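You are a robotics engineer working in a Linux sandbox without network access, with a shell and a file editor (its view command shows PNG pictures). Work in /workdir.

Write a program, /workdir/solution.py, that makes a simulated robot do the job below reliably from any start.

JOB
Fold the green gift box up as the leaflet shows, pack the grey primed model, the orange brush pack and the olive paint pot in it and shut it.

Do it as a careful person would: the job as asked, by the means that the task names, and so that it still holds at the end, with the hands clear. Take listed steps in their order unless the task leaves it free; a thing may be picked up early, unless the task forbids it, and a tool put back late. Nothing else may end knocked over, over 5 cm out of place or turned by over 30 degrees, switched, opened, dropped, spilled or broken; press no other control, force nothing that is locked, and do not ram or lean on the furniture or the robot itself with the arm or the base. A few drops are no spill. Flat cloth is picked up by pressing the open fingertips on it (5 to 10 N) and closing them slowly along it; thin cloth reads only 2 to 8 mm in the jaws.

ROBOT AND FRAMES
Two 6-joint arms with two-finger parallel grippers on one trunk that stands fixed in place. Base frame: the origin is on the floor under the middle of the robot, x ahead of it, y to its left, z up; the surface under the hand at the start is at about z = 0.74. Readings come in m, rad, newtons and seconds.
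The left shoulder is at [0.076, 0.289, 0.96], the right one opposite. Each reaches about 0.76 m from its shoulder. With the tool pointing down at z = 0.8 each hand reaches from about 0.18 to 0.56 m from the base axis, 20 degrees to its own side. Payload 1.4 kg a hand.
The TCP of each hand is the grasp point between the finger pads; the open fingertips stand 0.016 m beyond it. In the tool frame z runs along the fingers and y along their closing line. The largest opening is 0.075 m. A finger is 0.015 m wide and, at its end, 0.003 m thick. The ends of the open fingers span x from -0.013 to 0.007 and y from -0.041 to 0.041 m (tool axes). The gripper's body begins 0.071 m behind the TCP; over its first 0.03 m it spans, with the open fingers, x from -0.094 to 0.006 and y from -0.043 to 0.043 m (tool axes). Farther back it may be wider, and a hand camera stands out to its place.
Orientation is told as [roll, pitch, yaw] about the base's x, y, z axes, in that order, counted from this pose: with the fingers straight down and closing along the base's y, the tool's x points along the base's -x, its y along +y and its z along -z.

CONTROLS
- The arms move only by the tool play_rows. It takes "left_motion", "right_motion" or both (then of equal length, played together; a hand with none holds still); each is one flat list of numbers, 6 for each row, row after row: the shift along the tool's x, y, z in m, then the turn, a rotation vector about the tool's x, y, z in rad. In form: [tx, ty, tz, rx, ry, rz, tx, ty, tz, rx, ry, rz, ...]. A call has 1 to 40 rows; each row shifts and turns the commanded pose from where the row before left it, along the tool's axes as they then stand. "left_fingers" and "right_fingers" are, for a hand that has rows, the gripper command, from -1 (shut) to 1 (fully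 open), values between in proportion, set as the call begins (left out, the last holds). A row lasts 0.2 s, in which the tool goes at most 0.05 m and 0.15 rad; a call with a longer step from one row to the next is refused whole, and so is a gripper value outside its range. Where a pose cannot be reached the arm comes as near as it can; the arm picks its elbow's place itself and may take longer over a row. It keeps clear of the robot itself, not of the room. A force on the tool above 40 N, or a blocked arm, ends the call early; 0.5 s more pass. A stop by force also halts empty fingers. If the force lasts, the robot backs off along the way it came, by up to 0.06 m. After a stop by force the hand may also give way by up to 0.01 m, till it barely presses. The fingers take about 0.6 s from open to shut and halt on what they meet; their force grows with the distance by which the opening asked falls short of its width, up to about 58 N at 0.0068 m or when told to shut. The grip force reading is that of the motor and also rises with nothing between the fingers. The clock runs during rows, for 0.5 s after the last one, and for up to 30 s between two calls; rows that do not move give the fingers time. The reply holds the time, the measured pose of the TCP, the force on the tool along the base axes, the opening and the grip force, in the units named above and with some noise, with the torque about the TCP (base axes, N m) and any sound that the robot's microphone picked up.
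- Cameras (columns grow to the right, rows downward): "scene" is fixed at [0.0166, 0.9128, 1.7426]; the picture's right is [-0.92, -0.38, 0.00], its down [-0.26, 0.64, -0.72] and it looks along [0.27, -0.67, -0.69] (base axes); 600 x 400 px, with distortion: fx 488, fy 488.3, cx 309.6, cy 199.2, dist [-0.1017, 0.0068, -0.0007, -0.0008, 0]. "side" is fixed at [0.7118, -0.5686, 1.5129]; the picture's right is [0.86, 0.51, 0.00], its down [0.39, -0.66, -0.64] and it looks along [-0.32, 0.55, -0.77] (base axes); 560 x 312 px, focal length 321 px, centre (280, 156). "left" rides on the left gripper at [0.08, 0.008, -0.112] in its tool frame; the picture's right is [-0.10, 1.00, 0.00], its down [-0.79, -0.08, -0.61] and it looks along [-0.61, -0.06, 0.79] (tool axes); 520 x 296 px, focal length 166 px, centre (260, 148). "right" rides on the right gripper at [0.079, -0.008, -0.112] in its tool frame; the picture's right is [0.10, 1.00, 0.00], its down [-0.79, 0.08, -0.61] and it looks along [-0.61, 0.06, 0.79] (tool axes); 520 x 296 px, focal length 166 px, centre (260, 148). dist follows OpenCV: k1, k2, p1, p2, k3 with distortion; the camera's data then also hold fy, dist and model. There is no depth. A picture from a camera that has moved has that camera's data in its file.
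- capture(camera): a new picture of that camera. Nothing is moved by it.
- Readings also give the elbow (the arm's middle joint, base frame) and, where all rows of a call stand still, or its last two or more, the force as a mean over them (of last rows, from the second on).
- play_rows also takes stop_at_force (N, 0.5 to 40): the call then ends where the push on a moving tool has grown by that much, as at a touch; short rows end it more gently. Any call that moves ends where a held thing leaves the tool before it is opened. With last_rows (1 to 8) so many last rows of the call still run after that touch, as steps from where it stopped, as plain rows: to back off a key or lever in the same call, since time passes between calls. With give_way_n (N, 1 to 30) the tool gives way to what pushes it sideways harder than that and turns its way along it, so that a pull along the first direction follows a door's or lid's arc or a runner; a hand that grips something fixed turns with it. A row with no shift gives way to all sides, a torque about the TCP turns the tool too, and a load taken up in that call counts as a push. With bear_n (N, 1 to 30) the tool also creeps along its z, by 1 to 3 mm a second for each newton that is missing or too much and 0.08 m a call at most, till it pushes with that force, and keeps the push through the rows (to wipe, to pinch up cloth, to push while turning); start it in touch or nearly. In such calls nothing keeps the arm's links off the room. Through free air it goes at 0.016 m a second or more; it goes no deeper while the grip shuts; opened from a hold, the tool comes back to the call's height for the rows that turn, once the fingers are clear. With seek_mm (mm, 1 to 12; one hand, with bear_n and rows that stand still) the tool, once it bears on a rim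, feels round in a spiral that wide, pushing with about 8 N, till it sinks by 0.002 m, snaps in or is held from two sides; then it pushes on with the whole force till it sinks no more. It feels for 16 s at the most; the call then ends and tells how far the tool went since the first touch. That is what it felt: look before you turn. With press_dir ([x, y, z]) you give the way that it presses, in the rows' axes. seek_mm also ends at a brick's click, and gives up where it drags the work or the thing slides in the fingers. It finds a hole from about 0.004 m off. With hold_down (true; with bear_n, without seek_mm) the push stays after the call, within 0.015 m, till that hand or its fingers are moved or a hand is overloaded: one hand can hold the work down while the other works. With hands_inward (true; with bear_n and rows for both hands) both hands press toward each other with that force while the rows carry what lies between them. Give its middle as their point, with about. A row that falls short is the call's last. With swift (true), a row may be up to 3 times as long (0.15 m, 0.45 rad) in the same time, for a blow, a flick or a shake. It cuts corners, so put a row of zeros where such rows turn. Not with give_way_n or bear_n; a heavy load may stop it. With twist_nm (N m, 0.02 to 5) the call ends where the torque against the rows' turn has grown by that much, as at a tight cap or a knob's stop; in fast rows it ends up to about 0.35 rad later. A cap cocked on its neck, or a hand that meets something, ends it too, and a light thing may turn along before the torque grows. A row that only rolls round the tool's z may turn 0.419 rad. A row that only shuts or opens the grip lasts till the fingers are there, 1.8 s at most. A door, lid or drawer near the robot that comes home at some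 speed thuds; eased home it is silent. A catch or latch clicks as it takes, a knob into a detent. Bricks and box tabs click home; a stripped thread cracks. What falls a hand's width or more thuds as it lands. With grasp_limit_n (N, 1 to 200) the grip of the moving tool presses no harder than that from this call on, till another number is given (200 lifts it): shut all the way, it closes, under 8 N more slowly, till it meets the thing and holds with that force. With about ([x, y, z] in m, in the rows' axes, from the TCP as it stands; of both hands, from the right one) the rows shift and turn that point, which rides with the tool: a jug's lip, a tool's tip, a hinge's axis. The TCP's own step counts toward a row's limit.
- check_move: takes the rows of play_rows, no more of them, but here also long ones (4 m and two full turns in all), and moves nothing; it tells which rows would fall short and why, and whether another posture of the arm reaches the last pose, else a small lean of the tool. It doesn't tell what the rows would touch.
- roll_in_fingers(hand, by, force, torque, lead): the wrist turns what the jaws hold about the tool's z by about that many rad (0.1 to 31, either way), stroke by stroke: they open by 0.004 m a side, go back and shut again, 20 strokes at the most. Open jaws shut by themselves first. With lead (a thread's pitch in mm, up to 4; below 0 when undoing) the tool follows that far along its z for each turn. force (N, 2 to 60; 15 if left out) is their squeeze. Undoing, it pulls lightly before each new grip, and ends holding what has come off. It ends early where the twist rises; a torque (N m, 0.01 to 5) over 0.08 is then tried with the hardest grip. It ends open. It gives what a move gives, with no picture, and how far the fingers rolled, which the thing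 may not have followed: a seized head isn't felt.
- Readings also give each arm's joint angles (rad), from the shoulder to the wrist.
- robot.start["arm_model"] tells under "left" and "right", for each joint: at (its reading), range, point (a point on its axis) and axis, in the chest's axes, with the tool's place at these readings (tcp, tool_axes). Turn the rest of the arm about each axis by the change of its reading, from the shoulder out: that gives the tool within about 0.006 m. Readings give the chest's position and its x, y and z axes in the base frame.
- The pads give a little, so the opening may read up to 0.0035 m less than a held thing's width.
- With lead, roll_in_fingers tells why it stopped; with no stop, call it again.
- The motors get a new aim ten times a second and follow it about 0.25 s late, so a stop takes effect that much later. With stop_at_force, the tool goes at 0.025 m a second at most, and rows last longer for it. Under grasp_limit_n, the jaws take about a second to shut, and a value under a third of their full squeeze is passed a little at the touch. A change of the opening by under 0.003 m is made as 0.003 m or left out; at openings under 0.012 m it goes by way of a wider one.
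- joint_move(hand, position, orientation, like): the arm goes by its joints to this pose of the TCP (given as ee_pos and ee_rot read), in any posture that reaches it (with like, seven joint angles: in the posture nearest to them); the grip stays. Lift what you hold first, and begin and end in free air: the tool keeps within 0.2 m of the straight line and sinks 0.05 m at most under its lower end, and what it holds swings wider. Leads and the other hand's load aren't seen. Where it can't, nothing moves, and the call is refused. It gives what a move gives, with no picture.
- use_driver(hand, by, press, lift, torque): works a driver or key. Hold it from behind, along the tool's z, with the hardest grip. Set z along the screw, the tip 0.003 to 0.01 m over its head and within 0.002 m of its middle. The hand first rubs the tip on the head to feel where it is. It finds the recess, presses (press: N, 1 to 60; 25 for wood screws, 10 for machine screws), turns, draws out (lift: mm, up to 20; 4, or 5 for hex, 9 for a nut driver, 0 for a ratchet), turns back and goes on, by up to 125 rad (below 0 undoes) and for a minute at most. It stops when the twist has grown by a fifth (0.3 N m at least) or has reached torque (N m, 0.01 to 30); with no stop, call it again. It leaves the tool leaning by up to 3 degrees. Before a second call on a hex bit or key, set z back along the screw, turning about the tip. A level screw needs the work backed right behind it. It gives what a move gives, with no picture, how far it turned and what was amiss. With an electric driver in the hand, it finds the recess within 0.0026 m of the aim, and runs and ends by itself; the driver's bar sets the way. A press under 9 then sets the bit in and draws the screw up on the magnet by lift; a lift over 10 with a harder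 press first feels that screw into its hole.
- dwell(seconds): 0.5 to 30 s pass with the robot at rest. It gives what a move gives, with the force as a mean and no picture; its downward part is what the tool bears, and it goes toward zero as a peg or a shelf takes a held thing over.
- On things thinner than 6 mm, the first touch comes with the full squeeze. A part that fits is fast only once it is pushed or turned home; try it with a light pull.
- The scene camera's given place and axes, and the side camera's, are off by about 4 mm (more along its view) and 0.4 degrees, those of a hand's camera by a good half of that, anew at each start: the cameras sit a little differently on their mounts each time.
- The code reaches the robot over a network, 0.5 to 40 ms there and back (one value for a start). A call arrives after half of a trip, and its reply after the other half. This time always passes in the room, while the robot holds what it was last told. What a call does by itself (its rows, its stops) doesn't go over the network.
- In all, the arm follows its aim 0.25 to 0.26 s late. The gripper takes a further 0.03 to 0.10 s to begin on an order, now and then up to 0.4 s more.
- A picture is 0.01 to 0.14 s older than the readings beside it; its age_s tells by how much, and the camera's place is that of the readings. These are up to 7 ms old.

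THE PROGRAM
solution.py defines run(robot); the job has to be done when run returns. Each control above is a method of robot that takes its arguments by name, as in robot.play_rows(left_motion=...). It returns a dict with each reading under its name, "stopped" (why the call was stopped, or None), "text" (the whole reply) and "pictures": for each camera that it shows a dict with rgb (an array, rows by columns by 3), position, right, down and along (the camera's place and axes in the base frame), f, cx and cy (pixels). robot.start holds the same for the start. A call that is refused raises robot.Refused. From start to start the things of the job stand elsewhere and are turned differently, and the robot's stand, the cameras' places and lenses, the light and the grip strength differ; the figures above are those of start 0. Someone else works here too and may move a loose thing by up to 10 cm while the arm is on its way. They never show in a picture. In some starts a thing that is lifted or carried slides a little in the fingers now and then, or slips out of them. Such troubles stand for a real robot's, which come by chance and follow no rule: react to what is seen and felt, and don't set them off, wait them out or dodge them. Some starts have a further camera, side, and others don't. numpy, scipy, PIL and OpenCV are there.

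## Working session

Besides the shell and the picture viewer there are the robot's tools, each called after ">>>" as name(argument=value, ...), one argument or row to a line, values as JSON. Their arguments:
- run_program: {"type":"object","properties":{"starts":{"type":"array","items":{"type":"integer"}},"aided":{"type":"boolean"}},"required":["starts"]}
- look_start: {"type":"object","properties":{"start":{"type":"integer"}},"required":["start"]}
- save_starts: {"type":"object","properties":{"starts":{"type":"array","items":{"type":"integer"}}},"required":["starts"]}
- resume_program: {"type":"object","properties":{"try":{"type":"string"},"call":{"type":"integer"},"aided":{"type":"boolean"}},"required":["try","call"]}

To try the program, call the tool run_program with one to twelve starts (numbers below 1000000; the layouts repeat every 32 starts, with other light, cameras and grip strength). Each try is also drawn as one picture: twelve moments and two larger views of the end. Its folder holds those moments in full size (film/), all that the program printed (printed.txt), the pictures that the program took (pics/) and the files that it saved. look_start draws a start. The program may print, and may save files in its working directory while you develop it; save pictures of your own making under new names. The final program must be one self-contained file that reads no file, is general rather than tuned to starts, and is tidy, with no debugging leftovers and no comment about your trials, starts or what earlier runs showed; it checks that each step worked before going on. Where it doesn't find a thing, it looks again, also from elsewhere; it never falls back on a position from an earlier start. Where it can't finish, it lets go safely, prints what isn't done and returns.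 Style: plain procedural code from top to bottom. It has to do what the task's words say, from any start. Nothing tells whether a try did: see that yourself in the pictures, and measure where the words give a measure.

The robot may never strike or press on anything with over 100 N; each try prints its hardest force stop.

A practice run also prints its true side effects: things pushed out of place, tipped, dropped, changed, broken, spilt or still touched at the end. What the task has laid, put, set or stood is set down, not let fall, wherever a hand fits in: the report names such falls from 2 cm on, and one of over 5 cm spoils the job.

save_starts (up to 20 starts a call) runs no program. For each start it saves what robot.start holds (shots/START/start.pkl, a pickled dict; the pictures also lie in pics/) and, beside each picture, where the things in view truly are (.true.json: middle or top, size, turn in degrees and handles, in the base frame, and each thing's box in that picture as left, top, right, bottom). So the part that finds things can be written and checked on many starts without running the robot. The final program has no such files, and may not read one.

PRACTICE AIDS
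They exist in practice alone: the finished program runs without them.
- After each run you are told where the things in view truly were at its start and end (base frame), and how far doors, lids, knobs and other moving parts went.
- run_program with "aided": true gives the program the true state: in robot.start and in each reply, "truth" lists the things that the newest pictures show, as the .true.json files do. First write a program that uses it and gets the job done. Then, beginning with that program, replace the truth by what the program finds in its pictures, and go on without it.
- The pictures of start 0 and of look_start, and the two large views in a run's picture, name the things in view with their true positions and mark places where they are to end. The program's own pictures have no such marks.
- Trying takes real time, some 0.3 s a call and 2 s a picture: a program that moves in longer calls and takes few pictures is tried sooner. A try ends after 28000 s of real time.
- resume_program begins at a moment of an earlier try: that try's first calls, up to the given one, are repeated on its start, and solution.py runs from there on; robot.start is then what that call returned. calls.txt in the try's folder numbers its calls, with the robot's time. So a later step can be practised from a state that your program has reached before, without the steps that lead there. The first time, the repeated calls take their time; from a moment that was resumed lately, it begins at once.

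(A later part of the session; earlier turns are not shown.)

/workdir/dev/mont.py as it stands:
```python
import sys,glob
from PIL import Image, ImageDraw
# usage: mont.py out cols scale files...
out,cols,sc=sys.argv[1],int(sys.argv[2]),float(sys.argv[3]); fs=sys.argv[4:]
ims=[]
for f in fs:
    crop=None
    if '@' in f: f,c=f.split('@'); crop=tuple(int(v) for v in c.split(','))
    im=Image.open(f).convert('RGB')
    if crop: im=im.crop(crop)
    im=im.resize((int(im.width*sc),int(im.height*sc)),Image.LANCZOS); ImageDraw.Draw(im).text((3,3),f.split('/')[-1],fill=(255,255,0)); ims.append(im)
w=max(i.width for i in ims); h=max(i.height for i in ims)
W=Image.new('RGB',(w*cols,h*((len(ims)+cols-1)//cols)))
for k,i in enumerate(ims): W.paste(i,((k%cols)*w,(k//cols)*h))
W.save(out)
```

```bash
cd /workdir; python3 - <<'E'
import pickle,sys; sys.path.insert(0,'dev')
from base import *
for s in (22,13):
    L=pickle.load(open(f'runs/004_start{s}/log.pkl','rb')); prev={}
    base=set(k for k in L[2][1])
    for tag,r,cmd in L:
        ex={k:v for k,v in r.items() if k not in base and 'joints allow' not in k and k not in('taken',) and 'mean force' not in k}
        if ex: print(s,tag,r.get('time'),ex, cmd['left'][0],cmd['right'][0])
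E
ls runs/004_start13/pics | grep png | tail -14 | tr '\n' ' '
```

```text
22  1.9 {'time': 1.9, 'left_ee_pos': [0.3108, 0.117, 0.9518], 'left_ee_rot': [0.006, 0.011, -0.004], 'left_contact_force': [0.3, -0.6, -0.8], 'left_wrist_torque': [0.01, 0.0, -0.01], 'left_gripper_width': 0.0751, 'left_grasp_force': 0.0, 'left_joint angles': [0.555, 0.302, 0.0, 1.59, 1.26, 1.571, 0.553], 'left_elbow': [0.144, 0.248, 1.2121], 'right_ee_pos': [0.2512, -0.4196, 0.9784], 'right_ee_rot': [0.0, 0.009, -0.002], 'right_contact_force': [0.6, 0.1, -1.6], 'right_wrist_torque': [-0.07, -0.02, -0.06], 'right_gripper_width': 0.0751, 'right_grasp_force': 0.0, 'right_joint angles': [-0.468, -0.024, 0.0, 1.859, 1.316, 1.574, -0.466], 'right_elbow': [0.0719, -0.3059, 1.2241], 'chest position': [-0.0001, -0.0, 0.9599], 'chest axes': [[1.0, 0.0, 0.0], [0.0, 1.0, 0.0], [0.0, 0.0, 1.0]]} [0.3108 0.117  0.9518] [ 0.25 -0.42  0.98]
22 cal 3.7 {'time': 3.7, 'left_ee_pos': [0.2662, 0.1469, 0.8455], 'left_ee_rot': [0.388, -0.291, 0.146], 'left_contact_force': [-0.4, 0.4, 0.2], 'left_wrist_torque': [0.01, 0.04, -0.02], 'left_gripper_width': 0.0751, 'left_grasp_force': 0.1, 'left_joint angles': [0.791, 0.311, 0.0, 2.054, 0.941, 2.023, 1.033], 'left_elbow': [0.1309, 0.2279, 1.211], 'right_ee_pos': [0.2512, -0.4198, 0.9789], 'right_ee_rot': [-0.002, 0.005, -0.002], 'right_contact_force': [1.1, 0.5, -0.8], 'right_wrist_torque': [-0.01, 0.01, 0.0], 'right_gripper_width': 0.0751, 'right_grasp_force': 0.2, 'right_joint angles': [-0.468, -0.028, 0.0, 1.859, 1.314, 1.574, -0.466], 'right_elbow': [0.0711, -0.3058, 1.224], 'chest position': [-0.0001, -0.0, 0.9599], 'chest axes': [[1.0, 0.0, 0.0], [0.0, 1.0, 0.0], [0.0, 0.0, 1.0]]} [0.2661 0.147  0.8441] [ 0.25 -0.42  0.98]
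22 cal 6.2 {'time': 6.2, 'left_ee_pos': [0.3585, -0.0288, 0.8342], 'left_ee_rot': [-0.201, 0.087, -0.586], 'left_contact_force': [-5.8, 5.5, -0.2], 'left_wrist_torque': [0.0, -0.02, -0.05], 'left_gripper_width': 0.0751, 'left_grasp_force': 0.0, 'left_joint angles': [0.74, 1.04, 0.0, 0.876, 1.279, 1.358, 0.155], 'left_elbow': [0.2433, 0.133, 1.094], 'right_ee_pos': [0.2512, -0.4199, 0.9789], 'right_ee_rot': [-0.002, 0.005, -0.002], 'right_contact_force': [1.1, -0.2, 0.3], 'right_wrist_torque': [-0.06, 0.02, -0.03], 'right_gripper_width': 0.0751, 'right_grasp_force': 0.1, 'right_joint angles': [-0.468, -0.028, 0.0, 1.857, 1.314, 1.574, -0.466], 'right_elbow': [0.0711, -0.3058, 1.224], 'chest position': [-0.0001, -0.0, 0.9599], 'chest axes': [[1.0, 0.0, 0.0], [0.0, 1.0, 0.0], [0.0, 0.0, 1.0]]} [ 0.3598 -0.0265  0.8332] [ 0.25 -0.42  0.98]
22 cal 9.1 {'time': 9.1, 'left_ee_pos': [0.323, 0.0721, 0.8783], 'left_ee_rot': [-0.36, -0.435, 0.754], 'left_contact_force': [-0.3, -0.6, 1.5], 'left_wrist_torque': [-0.01, 0.03, 0.01], 'left_gripper_width': 0.0751, 'left_grasp_force': 0.1, 'left_joint angles': [0.782, 0.058, 0.0, 2.238, 0.442, 1.962, 1.374], 'left_elbow': [0.085, 0.2751, 1.224], 'right_ee_pos': [0.2513, -0.4195, 0.979], 'right_ee_rot': [-0.002, 0.005, -0.002], 'right_contact_force': [0.2, -0.3, 0.8], 'right_wrist_torque': [0.0, 0.0, -0.01], 'right_gripper_width': 0.0751, 'right_grasp_force': 0.2, 'right_joint angles': [-0.468, -0.028, 0.0, 1.857, 1.314, 1.574, -0.466], 'right_elbow': [0.0711, -0.3058, 1.224], 'chest position': [-0.0001, -0.0, 0.9599], 'chest axes': [[1.0, 0.0, 0.0], [0.0, 1.0, 0.0], [0.0, 0.0, 1.0]]} [0.3217 0.0719 0.8795] [ 0.25 -0.42  0.98]
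22 cal 10.6 {'time': 10.6, 'left_ee_pos': [0.4305, 0.1076, 0.8761], 'left_ee_rot': [0.012, -0.585, 0.375], 'left_contact_force': [-1.9, 1.2, -0.6], 'left_wrist_torque': [0.0, 0.0, -0.03], 'left_gripper_width': 0.0751, 'left_grasp_force': 0.1, 'left_joint angles': [0.59, 0.412, 0.0, 1.778, 0.602, 2.051, 0.883], 'left_elbow': [0.164, 0.23, 1.2021], 'right_ee_pos': [0.2513, -0.4196, 0.979], 'right_ee_rot': [-0.002, 0.005, -0.002], 'right_contact_force': [0.5, 0.0, 0.0], 'right_wrist_torque': [-0.01, -0.01, -0.01], 'right_gripper_width': 0.0751, 'right_grasp_force': 0.2, 'right_joint angles': [-0.468, -0.028, 0.0, 1.857, 1.314, 1.574, -0.466], 'right_elbow': [0.0711, -0.3058, 1.224], 'chest position': [-0.0001, -0.0, 0.9599], 'chest axes': [[1.0, 0.0, 0.0], [0.0, 1.0, 0.0], [0.0, 0.0, 1.0]]} [0.4309 0.1076 0.8744] [ 0.25 -0.42  0.98]
22 cal 13.0 {'time': 13.0, 'left_ee_pos': [0.272, 0.1159, 0.8673], 'left_ee_rot': [-0.548, -0.169, -0.114], 'left_contact_force': [0.8, 0.1, -0.3], 'left_wrist_torque': [-0.01, 0.04, -0.01], 'left_gripper_width': 0.0751, 'left_grasp_force': 0.0, 'left_joint angles': [0.393, 0.028, 0.0, 2.367, 0.422, 1.091, 0.311], 'left_elbow': [0.0848, 0.2901, 1.2242], 'right_ee_pos': [0.2513, -0.4195, 0.979], 'right_ee_rot': [-0.002, 0.005, -0.002], 'right_contact_force': [-0.3, -0.4, 0.0], 'right_wrist_torque': [-0.02, 0.04, 0.03], 'right_gripper_width': 0.0751, 'right_grasp_force': 0.1, 'right_joint angles': [-0.468, -0.028, 0.0, 1.857, 1.314, 1.574, -0.466], 'right_elbow': [0.0711, -0.3058, 1.224], 'chest position': [-0.0001, -0.0, 0.9599], 'chest axes': [[1.0, 0.0, 0.0], [0.0, 1.0, 0.0], [0.0, 0.0, 1.0]]} [0.2737 0.1156 0.8692] [ 0.25 -0.42  0.98]
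22 cal 16.1 {'time': 16.1, 'left_ee_pos': [0.3705, 0.0805, 0.8621], 'left_ee_rot': [0.108, -0.438, 1.022], 'left_contact_force': [-1.0, 1.1, -0.3], 'left_wrist_torque': [-0.01, 0.05, 0.02], 'left_gripper_width': 0.0751, 'left_grasp_force': 0.1, 'left_joint angles': [0.688, 0.618, 0.0, 1.484, 1.223, 1.984, 1.773], 'left_elbow': [0.1938, 0.19, 1.1749], 'right_ee_pos': [0.2513, -0.4196, 0.9791], 'right_ee_rot': [-0.002, 0.005, -0.002], 'right_contact_force': [0.7, 0.5, 0.1], 'right_wrist_torque': [-0.07, 0.01, -0.02], 'right_gripper_width': 0.0751, 'right_grasp_force': 0.1, 'right_joint angles': [-0.468, -0.028, 0.0, 1.857, 1.316, 1.574, -0.466], 'right_elbow': [0.0711, -0.3058, 1.224], 'chest position': [-0.0001, -0.0, 0.9599], 'chest axes': [[1.0, 0.0, 0.0], [0.0, 1.0, 0.0], [0.0, 0.0, 1.0]]} [0.3721 0.079  0.8612] [ 0.25 -0.42  0.98]
22 cal 18.4 {'time': 18.4, 'left_ee_pos': [0.4332, -0.0097, 0.8659], 'left_ee_rot': [-0.424, 0.115, 0.553], 'left_contact_force': [4.4, -2.7, -0.6], 'left_wrist_torque': [0.07, 0.05, -0.02], 'left_gripper_width': 0.0751, 'left_grasp_force': 0.0, 'left_joint angles': [0.513, 0.677, 0.0, 1.475, 0.66, 1.276, 1.14], 'left_elbow': [0.221, 0.209, 1.1659], 'right_ee_pos': [0.2513, -0.4196, 0.9791], 'right_ee_rot': [-0.002, 0.005, -0.002], 'right_contact_force': [0.2, -0.7, -0.6], 'right_wrist_torque': [0.0, 0.04, -0.01], 'right_gripper_width': 0.0751, 'right_grasp_force': 0.1, 'right_joint angles': [-0.468, -0.028, 0.0, 1.857, 1.316, 1.574, -0.466], 'right_elbow': [0.0711, -0.3058, 1.224], 'chest position': [-0.0001, -0.0, 0.9599], 'chest axes': [[1.0, 0.0, 0.0], [0.0, 1.0, 0.0], [0.0, 0.0, 1.0]]} [ 0.4332 -0.0103  0.8652] [ 0.25 -0.42  0.98]
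22 cal 20.5 {'time': 20.5, 'left_ee_pos': [0.4492, 0.179, 0.8396], 'left_ee_rot': [-0.366, -0.616, 1.06], 'left_contact_force': [0.8, 0.5, -0.3], 'left_wrist_torque': [-0.01, 0.03, -0.01], 'left_gripper_width': 0.0751, 'left_grasp_force': 0.0, 'left_joint angles': [0.421, 0.328, 0.0, 2.135, 0.19, 2.1, 1.227], 'left_elbow': [0.1559, 0.257, 1.21], 'right_ee_pos': [0.2513, -0.4196, 0.9791], 'right_ee_rot': [-0.002, 0.005, -0.002], 'right_contact_force': [0.9, 0.0, -0.8], 'right_wrist_torque': [0.0, 0.01, -0.03], 'right_gripper_width': 0.0751, 'right_grasp_force': 0.0, 'right_joint angles': [-0.468, -0.028, 0.0, 1.857, 1.316, 1.574, -0.466], 'right_elbow': [0.0711, -0.3058, 1.224], 'chest position': [-0.0001, -0.0, 0.9599], 'chest axes': [[1.0, 0.0, 0.0], [0.0, 1.0, 0.0], [0.0, 0.0, 1.0]]} [0.4495 0.1814 0.8388] [ 0.25 -0.42  0.98]
22 cal 22.2 {'time': 22.2, 'left_ee_pos': [0.419, 0.1686, 0.8231], 'left_ee_rot': [-0.269, -0.693, 0.443], 'left_contact_force': [1.2, -0.6, -0.3], 'left_wrist_torque': [0.01, 0.03, 0.01], 'left_gripper_width': 0.0751, 'left_grasp_force': 0.0, 'left_joint angles': [0.41, 0.246, 0.0, 2.384, -0.173, 1.866, 0.651], 'left_elbow': [0.1372, 0.266, 1.216], 'right_ee_pos': [0.2513, -0.4196, 0.9791], 'right_ee_rot': [-0.002, 0.005, -0.002], 'right_contact_force': [0.6, 0.0, -0.1], 'right_wrist_torque': [-0.05, -0.01, 0.0], 'right_gripper_width': 0.0751, 'right_grasp_force': 0.0, 'right_joint angles': [-0.469, -0.028, 0.0, 1.857, 1.316, 1.574, -0.466], 'right_elbow': [0.0711, -0.3058, 1.224], 'chest position': [-0.0001, -0.0, 0.9599], 'chest axes': [[1.0, 0.0, 0.0], [0.0, 1.0, 0.0], [0.0, 0.0, 1.0]]} [0.4184 0.17   0.8236] [ 0.25 -0.42  0.98]
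22 cal 24.2 {'time': 24.2, 'left_ee_pos': [0.4728, -0.0196, 0.8388], 'left_ee_rot': [-0.346, -0.067, 0.922], 'left_contact_force': [-1.8, 2.0, 0.9], 'left_wrist_torque': [0.05, -0.03, -0.03], 'left_gripper_width': 0.0751, 'left_grasp_force': 0.1, 'left_joint angles': [0.588, 0.766, 0.0, 1.381, 0.646, 1.613, 1.491], 'left_elbow': [0.229, 0.1871, 1.15], 'right_ee_pos': [0.2513, -0.4196, 0.9792], 'right_ee_rot': [-0.002, 0.005, -0.002], 'right_contact_force': [0.0, 0.6, 0.1], 'right_wrist_torque': [-0.02, 0.0, -0.02], 'right_gripper_width': 0.0751, 'right_grasp_force': 0.0, 'right_joint angles': [-0.469, -0.028, 0.0, 1.857, 1.316, 1.574, -0.466], 'right_elbow': [0.0711, -0.3058, 1.224], 'chest position': [-0.0001, -0.0, 0.9599], 'chest axes': [[1.0, 0.0, 0.0], [0.0, 1.0, 0.0], [0.0, 0.0, 1.0]]} [ 0.472  -0.0219  0.8396] [ 0.25 -0.42  0.98]
22 cal 26.5 {'time': 26.5, 'left_ee_pos': [0.2693, 0.1224, 0.8715], 'left_ee_rot': [0.473, -0.277, 0.272], 'left_contact_force': [0.7, -1.0, -0.1], 'left_wrist_torque': [-0.02, 0.0, 0.01], 'left_gripper_width': 0.0751, 'left_grasp_force': 0.0, 'left_joint angles': [0.824, 0.447, 0.0, 1.78, 1.246, 2.009, 1.239], 'left_elbow': [0.1511, 0.2022, 1.198], 'right_ee_pos': [0.2513, -0.4196, 0.9792], 'right_ee_rot': [-0.002, 0.004, -0.002], 'right_contact_force': [0.1, -0.2, -0.8], 'right_wrist_torque': [-0.05, -0.02, -0.02], 'right_gripper_width': 0.0751, 'right_grasp_force': 0.0, 'right_joint angles': [-0.469, -0.028, 0.0, 1.857, 1.316, 1.574, -0.466], 'right_elbow': [0.0711, -0.3058, 1.224], 'chest position': [-0.0001, -0.0, 0.9599], 'chest axes': [[1.0, 0.0, 0.0], [0.0, 1.0, 0.0], [0.0, 0.0, 1.0]]} [0.2654 0.1246 0.8745] [ 0.25 -0.42  0.98]
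22 cal 28.0 {'time': 28.0, 'left_ee_pos': [0.3132, 0.1523, 0.8178], 'left_ee_rot': [0.396, 0.175, 0.49], 'left_contact_force': [-1.4, 1.2, 0.4], 'left_wrist_torque': [-0.02, 0.01, 0.02], 'left_gripper_width': 0.0751, 'left_grasp_force': 0.1, 'left_joint angles': [0.461, 0.737, 0.0, 1.6, 1.225, 1.665, 0.935], 'left_elbow': [0.2372, 0.2122, 1.1561], 'right_ee_pos': [0.2514, -0.4196, 0.9792], 'right_ee_rot': [-0.002, 0.004, -0.002], 'right_contact_force': [1.0, -0.3, -0.3], 'right_wrist_torque': [-0.05, -0.02, 0.0], 'right_gripper_width': 0.0751, 'right_grasp_force': 0.0, 'right_joint angles': [-0.468, -0.028, 0.0, 1.857, 1.316, 1.574, -0.466], 'right_elbow': [0.0711, -0.3058, 1.224], 'chest position': [-0.0001, -0.0, 0.9599], 'chest axes': [[1.0, 0.0, 0.0], [0.0, 1.0, 0.0], [0.0, 0.0, 1.0]]} [0.314  0.1512 0.8179] [ 0.25 -0.42  0.98]
22 cal 30.5 {'time': 30.5, 'left_ee_pos': [0.2613, 0.0089, 0.8322], 'left_ee_rot': [0.231, -0.52, -0.309], 'left_contact_force': [1.0, -1.1, -0.8], 'left_wrist_torque': [-0.03, 0.02, -0.02], 'left_gripper_width': 0.0751, 'left_grasp_force': 0.0, 'left_joint angles': [1.127, 0.396, 0.0, 1.986, 0.567, 2.107, 0.829], 'left_elbow': [0.1121, 0.19, 1.2039], 'right_ee_pos': [0.2514, -0.4196, 0.9792], 'right_ee_rot': [-0.002, 0.004, -0.002], 'right_contact_force': [0.0, 0.0, -0.9], 'right_wrist_torque': [-0.02, 0.02, -0.03], 'right_gripper_width': 0.0751, 'right_grasp_force': 0.0, 'right_joint angles': [-0.469, -0.028, 0.0, 1.857, 1.316, 1.574, -0.466], 'right_elbow': [0.0711, -0.3058, 1.224], 'chest position': [-0.0001, -0.0, 0.9599], 'chest axes': [[1.0, 0.0, 0.0], [0.0, 1.0, 0.0], [0.0, 0.0, 1.0]]} [0.2613 0.0095 0.8347] [ 0.25 -0.42  0.98]
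22 cal 32.6 {'time': 32.6, 'left_ee_pos': [0.4172, 0.1177, 0.8377], 'left_ee_rot': [-0.47, -0.07, -0.353], 'left_contact_force': [-1.5, -0.1, -0.1], 'left_wrist_torque': [-0.03, 0.04, 0.02], 'left_gripper_width': 0.0751, 'left_grasp_force': 0.0, 'left_joint angles': [0.29, 0.73, 0.0, 1.463, 0.913, 1.098, -0.072], 'left_elbow': [0.2479, 0.2442, 1.157], 'right_ee_pos': [0.2514, -0.4196, 0.9793], 'right_ee_rot': [-0.002, 0.004, -0.002], 'right_contact_force': [-0.2, -0.1, -0.9], 'right_wrist_torque': [-0.03, 0.0, -0.01], 'right_gripper_width': 0.0751, 'right_grasp_force': 0.0, 'right_joint angles': [-0.469, -0.028, 0.0, 1.857, 1.316, 1.574, -0.466], 'right_elbow': [0.0711, -0.3058, 1.224], 'chest position': [-0.0001, -0.0, 0.9599], 'chest axes': [[1.0, 0.0, 0.0], [0.0, 1.0, 0.0], [0.0, 0.0, 1.0]]} [0.4196 0.1191 0.8355] [ 0.25 -0.42  0.98]
22 cal 36.0 {'time': 36.0, 'left_ee_pos': [0.3356, 0.0881, 0.816], 'left_ee_rot': [0.44, -0.07, 0.93], 'left_contact_force': [-1.5, 0.8, 0.0], 'left_wrist_torque': [-0.04, -0.01, 0.02], 'left_gripper_width': 0.0751, 'left_grasp_force': 0.1, 'left_joint angles': [0.572, 0.85, 0.0, 1.361, 1.367, 1.662, 1.539], 'left_elbow': [0.2431, 0.182, 1.1339], 'right_ee_pos': [0.2514, -0.4196, 0.9793], 'right_ee_rot': [-0.002, 0.004, -0.002], 'right_contact_force': [1.2, -0.2, 0.4], 'right_wrist_torque': [-0.05, 0.02, -0.01], 'right_gripper_width': 0.0751, 'right_grasp_force': 0.0, 'right_joint angles': [-0.469, -0.028, 0.0, 1.857, 1.316, 1.574, -0.466], 'right_elbow': [0.0711, -0.3058, 1.224], 'chest position': [-0.0001, -0.0, 0.9599], 'chest axes': [[1.0, 0.0, 0.0], [0.0, 1.0, 0.0], [0.0, 0.0, 1.0]]} [0.3352 0.0882 0.8167] [ 0.25 -0.42  0.98]
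22 cal 39.3 {'time': 39.3, 'left_ee_pos': [0.2774, 0.0081, 0.8593], 'left_ee_rot': [0.595, -0.45, -0.722], 'left_contact_force': [0.0, -1.7, -0.1], 'left_wrist_torque': [-0.01, 0.04, 0.0], 'left_gripper_width': 0.0751, 'left_grasp_force': 0.0, 'left_joint angles': [1.187, 0.492, 0.0, 1.798, 0.757, 2.295, 0.569], 'left_elbow': [0.1139, 0.166, 1.1929], 'right_ee_pos': [0.2514, -0.4196, 0.9793], 'right_ee_rot': [-0.002, 0.004, -0.002], 'right_contact_force': [-0.2, 0.3, 0.4], 'right_wrist_torque': [-0.01, 0.0, -0.02], 'right_gripper_width': 0.0751, 'right_grasp_force': 0.0, 'right_joint angles': [-0.469, -0.028, 0.0, 1.857, 1.316, 1.574, -0.466], 'right_elbow': [0.0711, -0.3058, 1.224], 'chest position': [-0.0001, -0.0, 0.9599], 'chest axes': [[1.0, 0.0, 0.0], [0.0, 1.0, 0.0], [0.0, 0.0, 1.0]]} [0.2761 0.0082 0.8621] [ 0.25 -0.42  0.98]
22 cal 40.8 {'time': 40.8, 'left_ee_pos': [0.3504, 0.1222, 0.8378], 'left_ee_rot': [0.246, -0.57, -0.367], 'left_contact_force': [0.3, 0.1, 1.5], 'left_wrist_torque': [0.01, -0.02, 0.0], 'left_gripper_width': 0.0751, 'left_grasp_force': 0.1, 'left_joint angles': [0.712, 0.194, 0.0, 2.281, 0.201, 1.99, 0.318], 'left_elbow': [0.1141, 0.2539, 1.219], 'right_ee_pos': [0.2514, -0.4197, 0.9793], 'right_ee_rot': [-0.002, 0.004, -0.002], 'right_contact_force': [0.4, -0.1, -0.5], 'right_wrist_torque': [-0.05, 0.0, 0.0], 'right_gripper_width': 0.0751, 'right_grasp_force': 0.0, 'right_joint angles': [-0.469, -0.028, 0.0, 1.857, 1.316, 1.574, -0.466], 'right_elbow': [0.0711, -0.3058, 1.224], 'chest position': [-0.0001, -0.0, 0.9599], 'chest axes': [[1.0, 0.0, 0.0], [0.0, 1.0, 0.0], [0.0, 0.0, 1.0]]} [0.3526 0.1222 0.8375] [ 0.25 -0.42  0.98]
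< truncated lines 20-127 >
...0, 0.0], [0.0, 1.0, 0.0], [0.0, 0.0, 1.0]]} [0.25 0.42 0.98] [ 0.3  -0.25  0.95]
13  130.7 {'time': 130.7, 'left_ee_pos': [0.2509, 0.4198, 0.9814], 'left_ee_rot': [0.005, 0.002, -0.002], 'left_contact_force': [-0.1, -0.3, -1.3], 'left_wrist_torque': [0.0, 0.02, -0.01], 'left_gripper_width': 0.0189, 'left_grasp_force': 0.1, 'left_joint angles': [-0.468, -0.035, 0.0, 1.854, 1.319, 1.576, -0.469], 'left_elbow': [0.07, 0.3049, 1.224], 'right_ee_pos': [0.2993, -0.2489, 0.9497], 'right_ee_rot': [-0.005, 0.002, -0.002], 'right_contact_force': [0.0, -0.3, -1.6], 'right_wrist_torque': [0.0, 0.0, 0.0], 'right_gripper_width': 0.0189, 'right_grasp_force': 0.1, 'right_joint angles': [0.18, 0.072, 0.0, 1.874, 1.201, 1.576, 0.182], 'right_elbow': [0.0979, -0.293, 1.2229], 'chest position': [0.0002, 0.0, 0.96], 'chest axes': [[1.0, 0.0, 0.0], [0.0, 1.0, 0.0], [0.0, 0.0, 1.0]]} [0.25 0.42 0.98] [ 0.3  -0.25  0.95]
13  132.4 {'time': 132.4, 'left_ee_pos': [0.2508, 0.4198, 0.9814], 'left_ee_rot': [0.005, 0.002, -0.002], 'left_contact_force': [0.6, 0.2, 0.3], 'left_wrist_torque': [0.01, -0.01, -0.02], 'left_gripper_width': 0.0, 'left_grasp_force': 43.4, 'left_joint angles': [-0.468, -0.035, 0.0, 1.854, 1.319, 1.576, -0.469], 'left_elbow': [0.07, 0.3049, 1.224], 'right_ee_pos': [0.2999, -0.2497, 0.9499], 'right_ee_rot': [-0.003, -0.004, -0.002], 'right_contact_force': [0.8, 0.2, 0.4], 'right_wrist_torque': [0.01, -0.02, -0.03], 'right_gripper_width': 0.0, 'right_grasp_force': 43.3, 'right_joint angles': [0.178, 0.068, 0.0, 1.874, 1.197, 1.574, 0.18], 'right_elbow': [0.097, -0.2931, 1.223], 'chest position': [0.0002, 0.0, 0.96], 'chest axes': [[1.0, 0.0, 0.0], [0.0, 1.0, 0.0], [0.0, 0.0, 1.0]]} [0.25 0.42 0.98] [ 0.3  -0.25  0.95]
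13  135.8 {'time': 135.8, 'left_ee_pos': [0.2508, 0.4198, 0.9814], 'left_ee_rot': [0.005, 0.002, -0.002], 'left_contact_force': [-1.3, -0.6, 0.2], 'left_wrist_torque': [0.01, 0.01, -0.02], 'left_gripper_width': 0.0, 'left_grasp_force': 43.5, 'left_joint angles': [-0.468, -0.035, 0.0, 1.854, 1.319, 1.576, -0.469], 'left_elbow': [0.07, 0.3049, 1.224], 'right_ee_pos': [0.3593, -0.0517, 0.9285], 'right_ee_rot': [-0.003, -0.892, 1.569], 'right_contact_force': [1.3, 0.0, -0.5], 'right_wrist_torque': [-0.03, 0.05, 0.03], 'right_gripper_width': 0.0751, 'right_grasp_force': 0.2, 'right_joint angles': [0.457, 0.154, 0.0, 2.018, 0.464, 0.801, -0.901], 'right_elbow': [0.114, -0.2728, 1.221], 'chest position': [0.0002, 0.0, 0.96], 'chest axes': [[1.0, 0.0, 0.0], [0.0, 1.0, 0.0], [0.0, 0.0, 1.0]]} [0.25 0.42 0.98] [ 0.36 -0.05  0.93]
13  138.2 {'time': 138.2, 'left_ee_pos': [0.3599, 0.1195, 0.8623], 'left_ee_rot': [0.0, -0.002, -1.002], 'left_contact_force': [1.8, -2.3, 0.4], 'left_wrist_torque': [0.03, -0.01, 0.06], 'left_gripper_width': 0.0, 'left_grasp_force': 43.7, 'left_joint angles': [0.592, 0.525, 0.0, 1.632, 0.983, 1.571, -0.41], 'left_elbow': [0.1861, 0.2151, 1.188], 'right_ee_pos': [0.3592, -0.0517, 0.9285], 'right_ee_rot': [-0.003, -0.892, 1.569], 'right_contact_force': [-1.1, 0.1, 0.3], 'right_wrist_torque': [0.0, 0.02, -0.01], 'right_gripper_width': 0.0751, 'right_grasp_force': 0.0, 'right_joint angles': [0.457, 0.154, 0.0, 2.018, 0.464, 0.801, -0.901], 'right_elbow': [0.114, -0.2728, 1.221], 'chest position': [0.0002, 0.0, 0.96], 'chest axes': [[1.0, 0.0, 0.0], [0.0, 1.0, 0.0], [0.0, 0.0, 1.0]]} [0.36 0.12 0.86] [ 0.36 -0.05  0.93]
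13  140.1 {'time': 140.1, 'left_ee_pos': [0.3605, 0.0916, 0.8452], 'left_ee_rot': [0.0, 0.003, -1.686], 'left_contact_force': [0.2, -0.3, 0.1], 'left_wrist_torque': [0.0, -0.01, 0.01], 'left_gripper_width': 0.0751, 'left_grasp_force': 0.1, 'left_joint angles': [0.709, 0.548, 0.0, 1.67, 0.925, 1.574, -0.979], 'left_elbow': [0.1801, 0.198, 1.1849], 'left hand out of reach, approached as far as the arm can': 'row 7 (row 7: the arm would meet the other arm; short by 0.006 m and 0.122 rad)', 'right_ee_pos': [0.3591, -0.0515, 0.9285], 'right_ee_rot': [-0.003, -0.892, 1.569], 'right_contact_force': [-0.5, -0.3, 0.4], 'right_wrist_torque': [-0.01, 0.02, 0.0], 'right_gripper_width': 0.0751, 'right_grasp_force': 0.1, 'right_joint angles': [0.457, 0.154, 0.0, 2.018, 0.464, 0.801, -0.901], 'right_elbow': [0.114, -0.2728, 1.221], 'chest position': [0.0002, 0.0, 0.96], 'chest axes': [[1.0, 0.0, 0.0], [0.0, 1.0, 0.0], [0.0, 0.0, 1.0]]} [0.36 0.07 0.83] [ 0.36 -0.05  0.93]
13  140.8 {'time': 140.8, 'left_ee_pos': [0.3593, 0.0916, 0.8452], 'left_ee_rot': [0.0, 0.004, -1.662], 'left_contact_force': [-1.2, 0.3, 0.7], 'left_wrist_torque': [-0.02, 0.03, 0.02], 'left_gripper_width': 0.0751, 'left_grasp_force': 0.1, 'left_joint angles': [0.707, 0.548, 0.0, 1.67, 0.925, 1.573, -0.953], 'left_elbow': [0.1801, 0.198, 1.1849], 'left hand out of reach, approached as far as the arm can': 'row 1 (row 1: the arm would meet the other arm; short by 0.0 m and 0.087 rad)', 'right_ee_pos': [0.3591, -0.0514, 0.9285], 'right_ee_rot': [-0.003, -0.892, 1.569], 'right_contact_force': [-0.2, -0.3, -0.8], 'right_wrist_torque': [-0.02, 0.03, -0.02], 'right_gripper_width': 0.0751, 'right_grasp_force': 0.0, 'right_joint angles': [0.457, 0.154, 0.0, 2.018, 0.464, 0.801, -0.901], 'right_elbow': [0.114, -0.2728, 1.221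], 'chest position': [0.0002, 0.0, 0.96], 'chest axes': [[1.0, 0.0, 0.0], [0.0, 1.0, 0.0], [0.0, 0.0, 1.0]]} [0.36 0.07 0.83] [ 0.36 -0.05  0.93]
13  143.0 {'time': 143.0, 'left_ee_pos': [0.3591, 0.0912, 0.8456], 'left_ee_rot': [0.005, -0.002, -0.913], 'left_contact_force': [-2.2, 1.5, -0.2], 'left_wrist_torque': [0.03, -0.03, 0.0], 'left_gripper_width': 0.0751, 'left_grasp_force': 0.0, 'left_joint angles': [0.644, 0.607, 0.0, 1.571, 0.96, 1.576, -0.271], 'left_elbow': [0.1969, 0.1981, 1.177], 'right_ee_pos': [0.3591, -0.0514, 0.9286], 'right_ee_rot': [-0.003, -0.892, 1.569], 'right_contact_force': [-0.2, -1.4, 0.4], 'right_wrist_torque': [0.02, 0.01, -0.03], 'right_gripper_width': 0.0751, 'right_grasp_force': 0.1, 'right_joint angles': [0.457, 0.154, 0.0, 2.016, 0.464, 0.801, -0.901], 'right_elbow': [0.114, -0.2728, 1.221], 'chest position': [0.0002, 0.0, 0.96], 'chest axes': [[1.0, 0.0, 0.0], [0.0, 1.0, 0.0], [0.0, 0.0, 1.0]]} [0.36 0.07 0.83] [ 0.36 -0.05  0.93]
13  145.1 {'time': 145.1, 'left_ee_pos': [0.3592, 0.0924, 0.8421], 'left_ee_rot': [0.005, 0.002, -0.164], 'left_contact_force': [0.6, -0.4, -0.7], 'left_wrist_torque': [0.03, -0.01, -0.02], 'left_gripper_width': 0.0751, 'left_grasp_force': 0.1, 'left_joint angles': [0.562, 0.609, 0.0, 1.583, 0.953, 1.574, 0.398], 'left_elbow': [0.2049, 0.209, 1.1761], 'right_ee_pos': [0.3591, -0.0513, 0.9286], 'right_ee_rot': [-0.003, -0.892, 1.569], 'right_contact_force': [-1.4, -0.3, 0.3], 'right_wrist_torque': [-0.02, -0.01, -0.05], 'right_gripper_width': 0.0751, 'right_grasp_force': 0.1, 'right_joint angles': [0.457, 0.154, 0.0, 2.016, 0.464, 0.801, -0.901], 'right_elbow': [0.114, -0.2728, 1.221], 'chest position': [0.0002, 0.0, 0.96], 'chest axes': [[1.0, 0.0, 0.0], [0.0, 1.0, 0.0], [0.0, 0.0, 1.0]]} [0.36 0.07 0.83] [ 0.36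 -0.05  0.93]
13  147.2 {'time': 147.2, 'left_ee_pos': [0.3582, 0.0928, 0.8429], 'left_ee_rot': [0.009, 0.0, 0.584], 'left_contact_force': [-0.5, 0.5, -0.2], 'left_wrist_torque': [-0.01, 0.0, -0.03], 'left_gripper_width': 0.0751, 'left_grasp_force': 0.1, 'left_joint angles': [0.501, 0.532, 0.0, 1.705, 0.913, 1.574, 1.086], 'left_elbow': [0.195, 0.2259, 1.1869], 'right_ee_pos': [0.3592, -0.0513, 0.9286], 'right_ee_rot': [-0.003, -0.892, 1.571], 'right_contact_force': [-1.7, -0.7, -0.7], 'right_wrist_torque': [0.01, -0.01, -0.02], 'right_gripper_width': 0.0751, 'right_grasp_force': 0.0, 'right_joint angles': [0.457, 0.154, 0.0, 2.016, 0.464, 0.801, -0.901], 'right_elbow': [0.114, -0.2728, 1.221], 'chest position': [0.0002, 0.0, 0.96], 'chest axes': [[1.0, 0.0, 0.0], [0.0, 1.0, 0.0], [0.0, 0.0, 1.0]]} [0.36 0.07 0.83] [ 0.36 -0.05  0.93]
13  149.0 {'time': 149.0, 'left_ee_pos': [0.3587, 0.0917, 0.8428], 'left_ee_rot': [0.007, -0.005, 1.035], 'left_contact_force': [0.8, -0.7, -1.8], 'left_wrist_torque': [-0.03, 0.0, -0.02], 'left_gripper_width': 0.0751, 'left_grasp_force': 0.0, 'left_joint angles': [0.49, 0.469, 0.0, 1.803, 0.878, 1.576, 1.525], 'left_elbow': [0.1831, 0.2339, 1.195], 'right_ee_pos': [0.3592, -0.0513, 0.9287], 'right_ee_rot': [-0.003, -0.892, 1.571], 'right_contact_force': [-1.2, -0.5, -0.7], 'right_wrist_torque': [0.02, 0.0, -0.03], 'right_gripper_width': 0.0751, 'right_grasp_force': 0.0, 'right_joint angles': [0.457, 0.154, 0.0, 2.016, 0.464, 0.801, -0.901], 'right_elbow': [0.114, -0.2728, 1.221], 'chest position': [0.0002, 0.0, 0.96], 'chest axes': [[1.0, 0.0, 0.0], [0.0, 1.0, 0.0], [0.0, 0.0, 1.0]]} [0.36 0.07 0.83] [ 0.36 -0.05  0.93]
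13  150.5 {'time': 150.5, 'left_ee_pos': [0.3602, 0.0934, 0.8429], 'left_ee_rot': [0.007, -0.005, 1.551], 'left_contact_force': [0.0, 0.9, 0.4], 'left_wrist_torque': [0.04, -0.02, 0.01], 'left_gripper_width': 0.0, 'left_grasp_force': 39.0, 'left_joint angles': [0.496, 0.398, 0.0, 1.909, 0.843, 1.573, 2.047], 'left_elbow': [0.167, 0.242, 1.2032], 'left hand out of reach, approached as far as the arm can': 'row 5 (row 5: joint 6 at its end (1 is at the shoulder); short by 0.0 m and 0.105 rad)', 'right_ee_pos': [0.3592, -0.0512, 0.9287], 'right_ee_rot': [-0.003, -0.892, 1.571], 'right_contact_force': [-1.3, -1.6, -0.4], 'right_wrist_torque': [-0.02, -0.03, -0.02], 'right_gripper_width': 0.0751, 'right_grasp_force': 0.0, 'right_joint angles': [0.457, 0.154, 0.0, 2.016, 0.464, 0.801, -0.901], 'right_elbow': [0.114, -0.2728, 1.221], 'chest position': [0.0002, 0.0, 0.96], 'chest axes': [[1.0, 0.0, 0.0], [0.0, 1.0, 0.0], [0.0, 0.0, 1.0]]} [0.36 0.07 0.83] [ 0.36 -0.05  0.93]
13  151.2 {'time': 151.2, 'left_ee_pos': [0.3598, 0.0935, 0.8426], 'left_ee_rot': [0.005, -0.002, 1.557], 'left_contact_force': [-2.7, 1.3, -0.4], 'left_wrist_torque': [0.01, -0.05, -0.05], 'left_gripper_width': 0.0, 'left_grasp_force': 38.9, 'left_joint angles': [0.496, 0.394, 0.0, 1.916, 0.838, 1.569, 2.053], 'left_elbow': [0.167, 0.242, 1.2039], 'left hand out of reach, approached as far as the arm can': 'row 1 (row 1: joint 6 at its end (1 is at the shoulder); short by 0.001 m and 0.105 rad)', 'right_ee_pos': [0.3592, -0.0513, 0.9287], 'right_ee_rot': [-0.003, -0.892, 1.571], 'right_contact_force': [-0.6, -0.2, 0.6], 'right_wrist_torque': [0.0, -0.01, 0.03], 'right_gripper_width': 0.0751, 'right_grasp_force': 0.1, 'right_joint angles': [0.457, 0.154, 0.0, 2.016, 0.464, 0.801, -0.901], 'right_elbow': [0.114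, -0.2728, 1.221], 'chest position': [0.0002, 0.0, 0.96], 'chest axes': [[1.0, 0.0, 0.0], [0.0, 1.0, 0.0], [0.0, 0.0, 1.0]]} [0.36 0.07 0.83] [ 0.36 -0.05  0.93]
13  151.9 {'time': 151.9, 'left_ee_pos': [0.3603, 0.0945, 0.8428], 'left_ee_rot': [0.005, 0.0, 1.558], 'left_contact_force': [-0.4, -0.4, 0.8], 'left_wrist_torque': [0.0, 0.01, 0.01], 'left_gripper_width': 0.0, 'left_grasp_force': 38.5, 'left_joint angles': [0.492, 0.394, 0.0, 1.916, 0.836, 1.569, 2.051], 'left_elbow': [0.1668, 0.243, 1.204], 'left hand out of reach, approached as far as the arm can': 'row 1 (row 1: joint 6 at its end (1 is at the shoulder); short by 0.001 m and 0.122 rad)', 'right_ee_pos': [0.3592, -0.0512, 0.9287], 'right_ee_rot': [-0.005, -0.892, 1.571], 'right_contact_force': [-0.2, -0.3, -0.8], 'right_wrist_torque': [-0.03, 0.04, -0.02], 'right_gripper_width': 0.0751, 'right_grasp_force': 0.1, 'right_joint angles': [0.457, 0.154, 0.0, 2.016, 0.464, 0.801, -0.901], 'right_elbow': [0.114, -0.2728, 1.221], 'chest position': [0.0002, 0.0, 0.96], 'chest axes': [[1.0, 0.0, 0.0], [0.0, 1.0, 0.0], [0.0, 0.0, 1.0]]} [0.36 0.07 0.83] [ 0.36 -0.05  0.93]
13  152.7 {'time': 152.7, 'left_ee_pos': [0.3606, 0.095, 0.8429], 'left_ee_rot': [0.005, 0.0, 1.56], 'left_contact_force': [1.3, -0.6, 0.1], 'left_wrist_torque': [-0.04, -0.04, 0.07], 'left_gripper_width': 0.0, 'left_grasp_force': 38.8, 'left_joint angles': [0.49, 0.393, 0.0, 1.916, 0.836, 1.569, 2.051], 'left_elbow': [0.1668, 0.243, 1.204], 'left hand out of reach, approached as far as the arm can': 'row 1 (row 1: joint 6 at its end (1 is at the shoulder); short by 0.001 m and 0.122 rad)', 'right_ee_pos': [0.3592, -0.0512, 0.9287], 'right_ee_rot': [-0.005, -0.892, 1.571], 'right_contact_force': [-0.7, -0.4, 0.4], 'right_wrist_torque': [0.0, 0.02, 0.02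], 'right_gripper_width': 0.0751, 'right_grasp_force': 0.0, 'right_joint angles': [0.459, 0.154, 0.0, 2.016, 0.464, 0.801, -0.901], 'right_elbow': [0.114, -0.2728, 1.221], 'chest position': [0.0002, 0.0, 0.96], 'chest axes': [[1.0, 0.0, 0.0], [0.0, 1.0, 0.0], [0.0, 0.0, 1.0]]} [0.36 0.07 0.83] [ 0.36 -0.05  0.93]
13  153.4 {'time': 153.4, 'left_ee_pos': [0.3615, 0.0965, 0.8427], 'left_ee_rot': [0.004, 0.002, 1.567], 'left_contact_force': [1.6, -0.6, -0.3], 'left_wrist_torque': [0.0, -0.02, 0.01], 'left_gripper_width': 0.0, 'left_grasp_force': 38.7, 'left_joint angles': [0.485, 0.391, 0.0, 1.922, 0.833, 1.567, 2.053], 'left_elbow': [0.167, 0.2442, 1.2042], 'left hand out of reach, approached as far as the arm can': 'row 1 (row 1: joint 6 at its end (1 is at the shoulder); short by 0.001 m and 0.122 rad)', 'right_ee_pos': [0.3592, -0.0512, 0.9287], 'right_ee_rot': [-0.005, -0.892, 1.571], 'right_contact_force': [-0.7, -0.5, 0.1], 'right_wrist_torque': [-0.01, 0.01, -0.03], 'right_gripper_width': 0.0751, 'right_grasp_force': 0.1, 'right_joint angles': [0.459, 0.154, 0.0, 2.016, 0.464, 0.801, -0.901], 'right_elbow': [0.114, -0.2728, 1.221], 'chest position': [0.0002, 0.0, 0.96], 'chest axes': [[1.0, 0.0, 0.0], [0.0, 1.0, 0.0], [0.0, 0.0, 1.0]]} [0.36 0.07 0.83] [ 0.36 -0.05  0.93]
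13  154.1 {'time': 154.1, 'left_ee_pos': [0.3616, 0.097, 0.8426], 'left_ee_rot': [0.004, 0.002, 1.569], 'left_contact_force': [0.9, -1.1, -0.8], 'left_wrist_torque': [-0.01, -0.04, -0.02], 'left_gripper_width': 0.0, 'left_grasp_force': 39.4, 'left_joint angles': [0.483, 0.391, 0.0, 1.922, 0.833, 1.567, 2.053], 'left_elbow': [0.167, 0.2442, 1.2042], 'left hand out of reach, approached as far as the arm can': 'row 1 (row 1: joint 6 at its end (1 is at the shoulder); short by 0.001 m and 0.105 rad)', 'right_ee_pos': [0.3592, -0.0512, 0.9287], 'right_ee_rot': [-0.005, -0.892, 1.571], 'right_contact_force': [-0.4, 0.3, -0.5], 'right_wrist_torque': [-0.01, 0.03, 0.01], 'right_gripper_width': 0.0751, 'right_grasp_force': 0.1, 'right_joint angles': [0.459, 0.154, 0.0, 2.016, 0.464, 0.801, -0.901], 'right_elbow': [0.114, -0.2728, 1.221], 'chest position': [0.0002, 0.0, 0.96], 'chest axes': [[1.0, 0.0, 0.0], [0.0, 1.0, 0.0], [0.0, 0.0, 1.0]]} [0.36 0.07 0.83] [ 0.36 -0.05  0.93]
134_left.png 135_right.png 140_right.png 142_right.png 145_right.png 147_right.png 149_right.png 151_right.png 153_right.png 156_right.png 158_right.png 160_right.png 162_right.png 164_right.png 
```

```bash
cd /workdir; P=runs/004_start13/pics; C=@130,0,430,230; python3 dev/mont.py tmp/a.png 3 2 $P/140_right.png$C $P/145_right.png$C $P/147_right.png$C $P/149_right.png$C $P/151_right.png$C $P/164_right.png$C
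```

```text
(no output)
```

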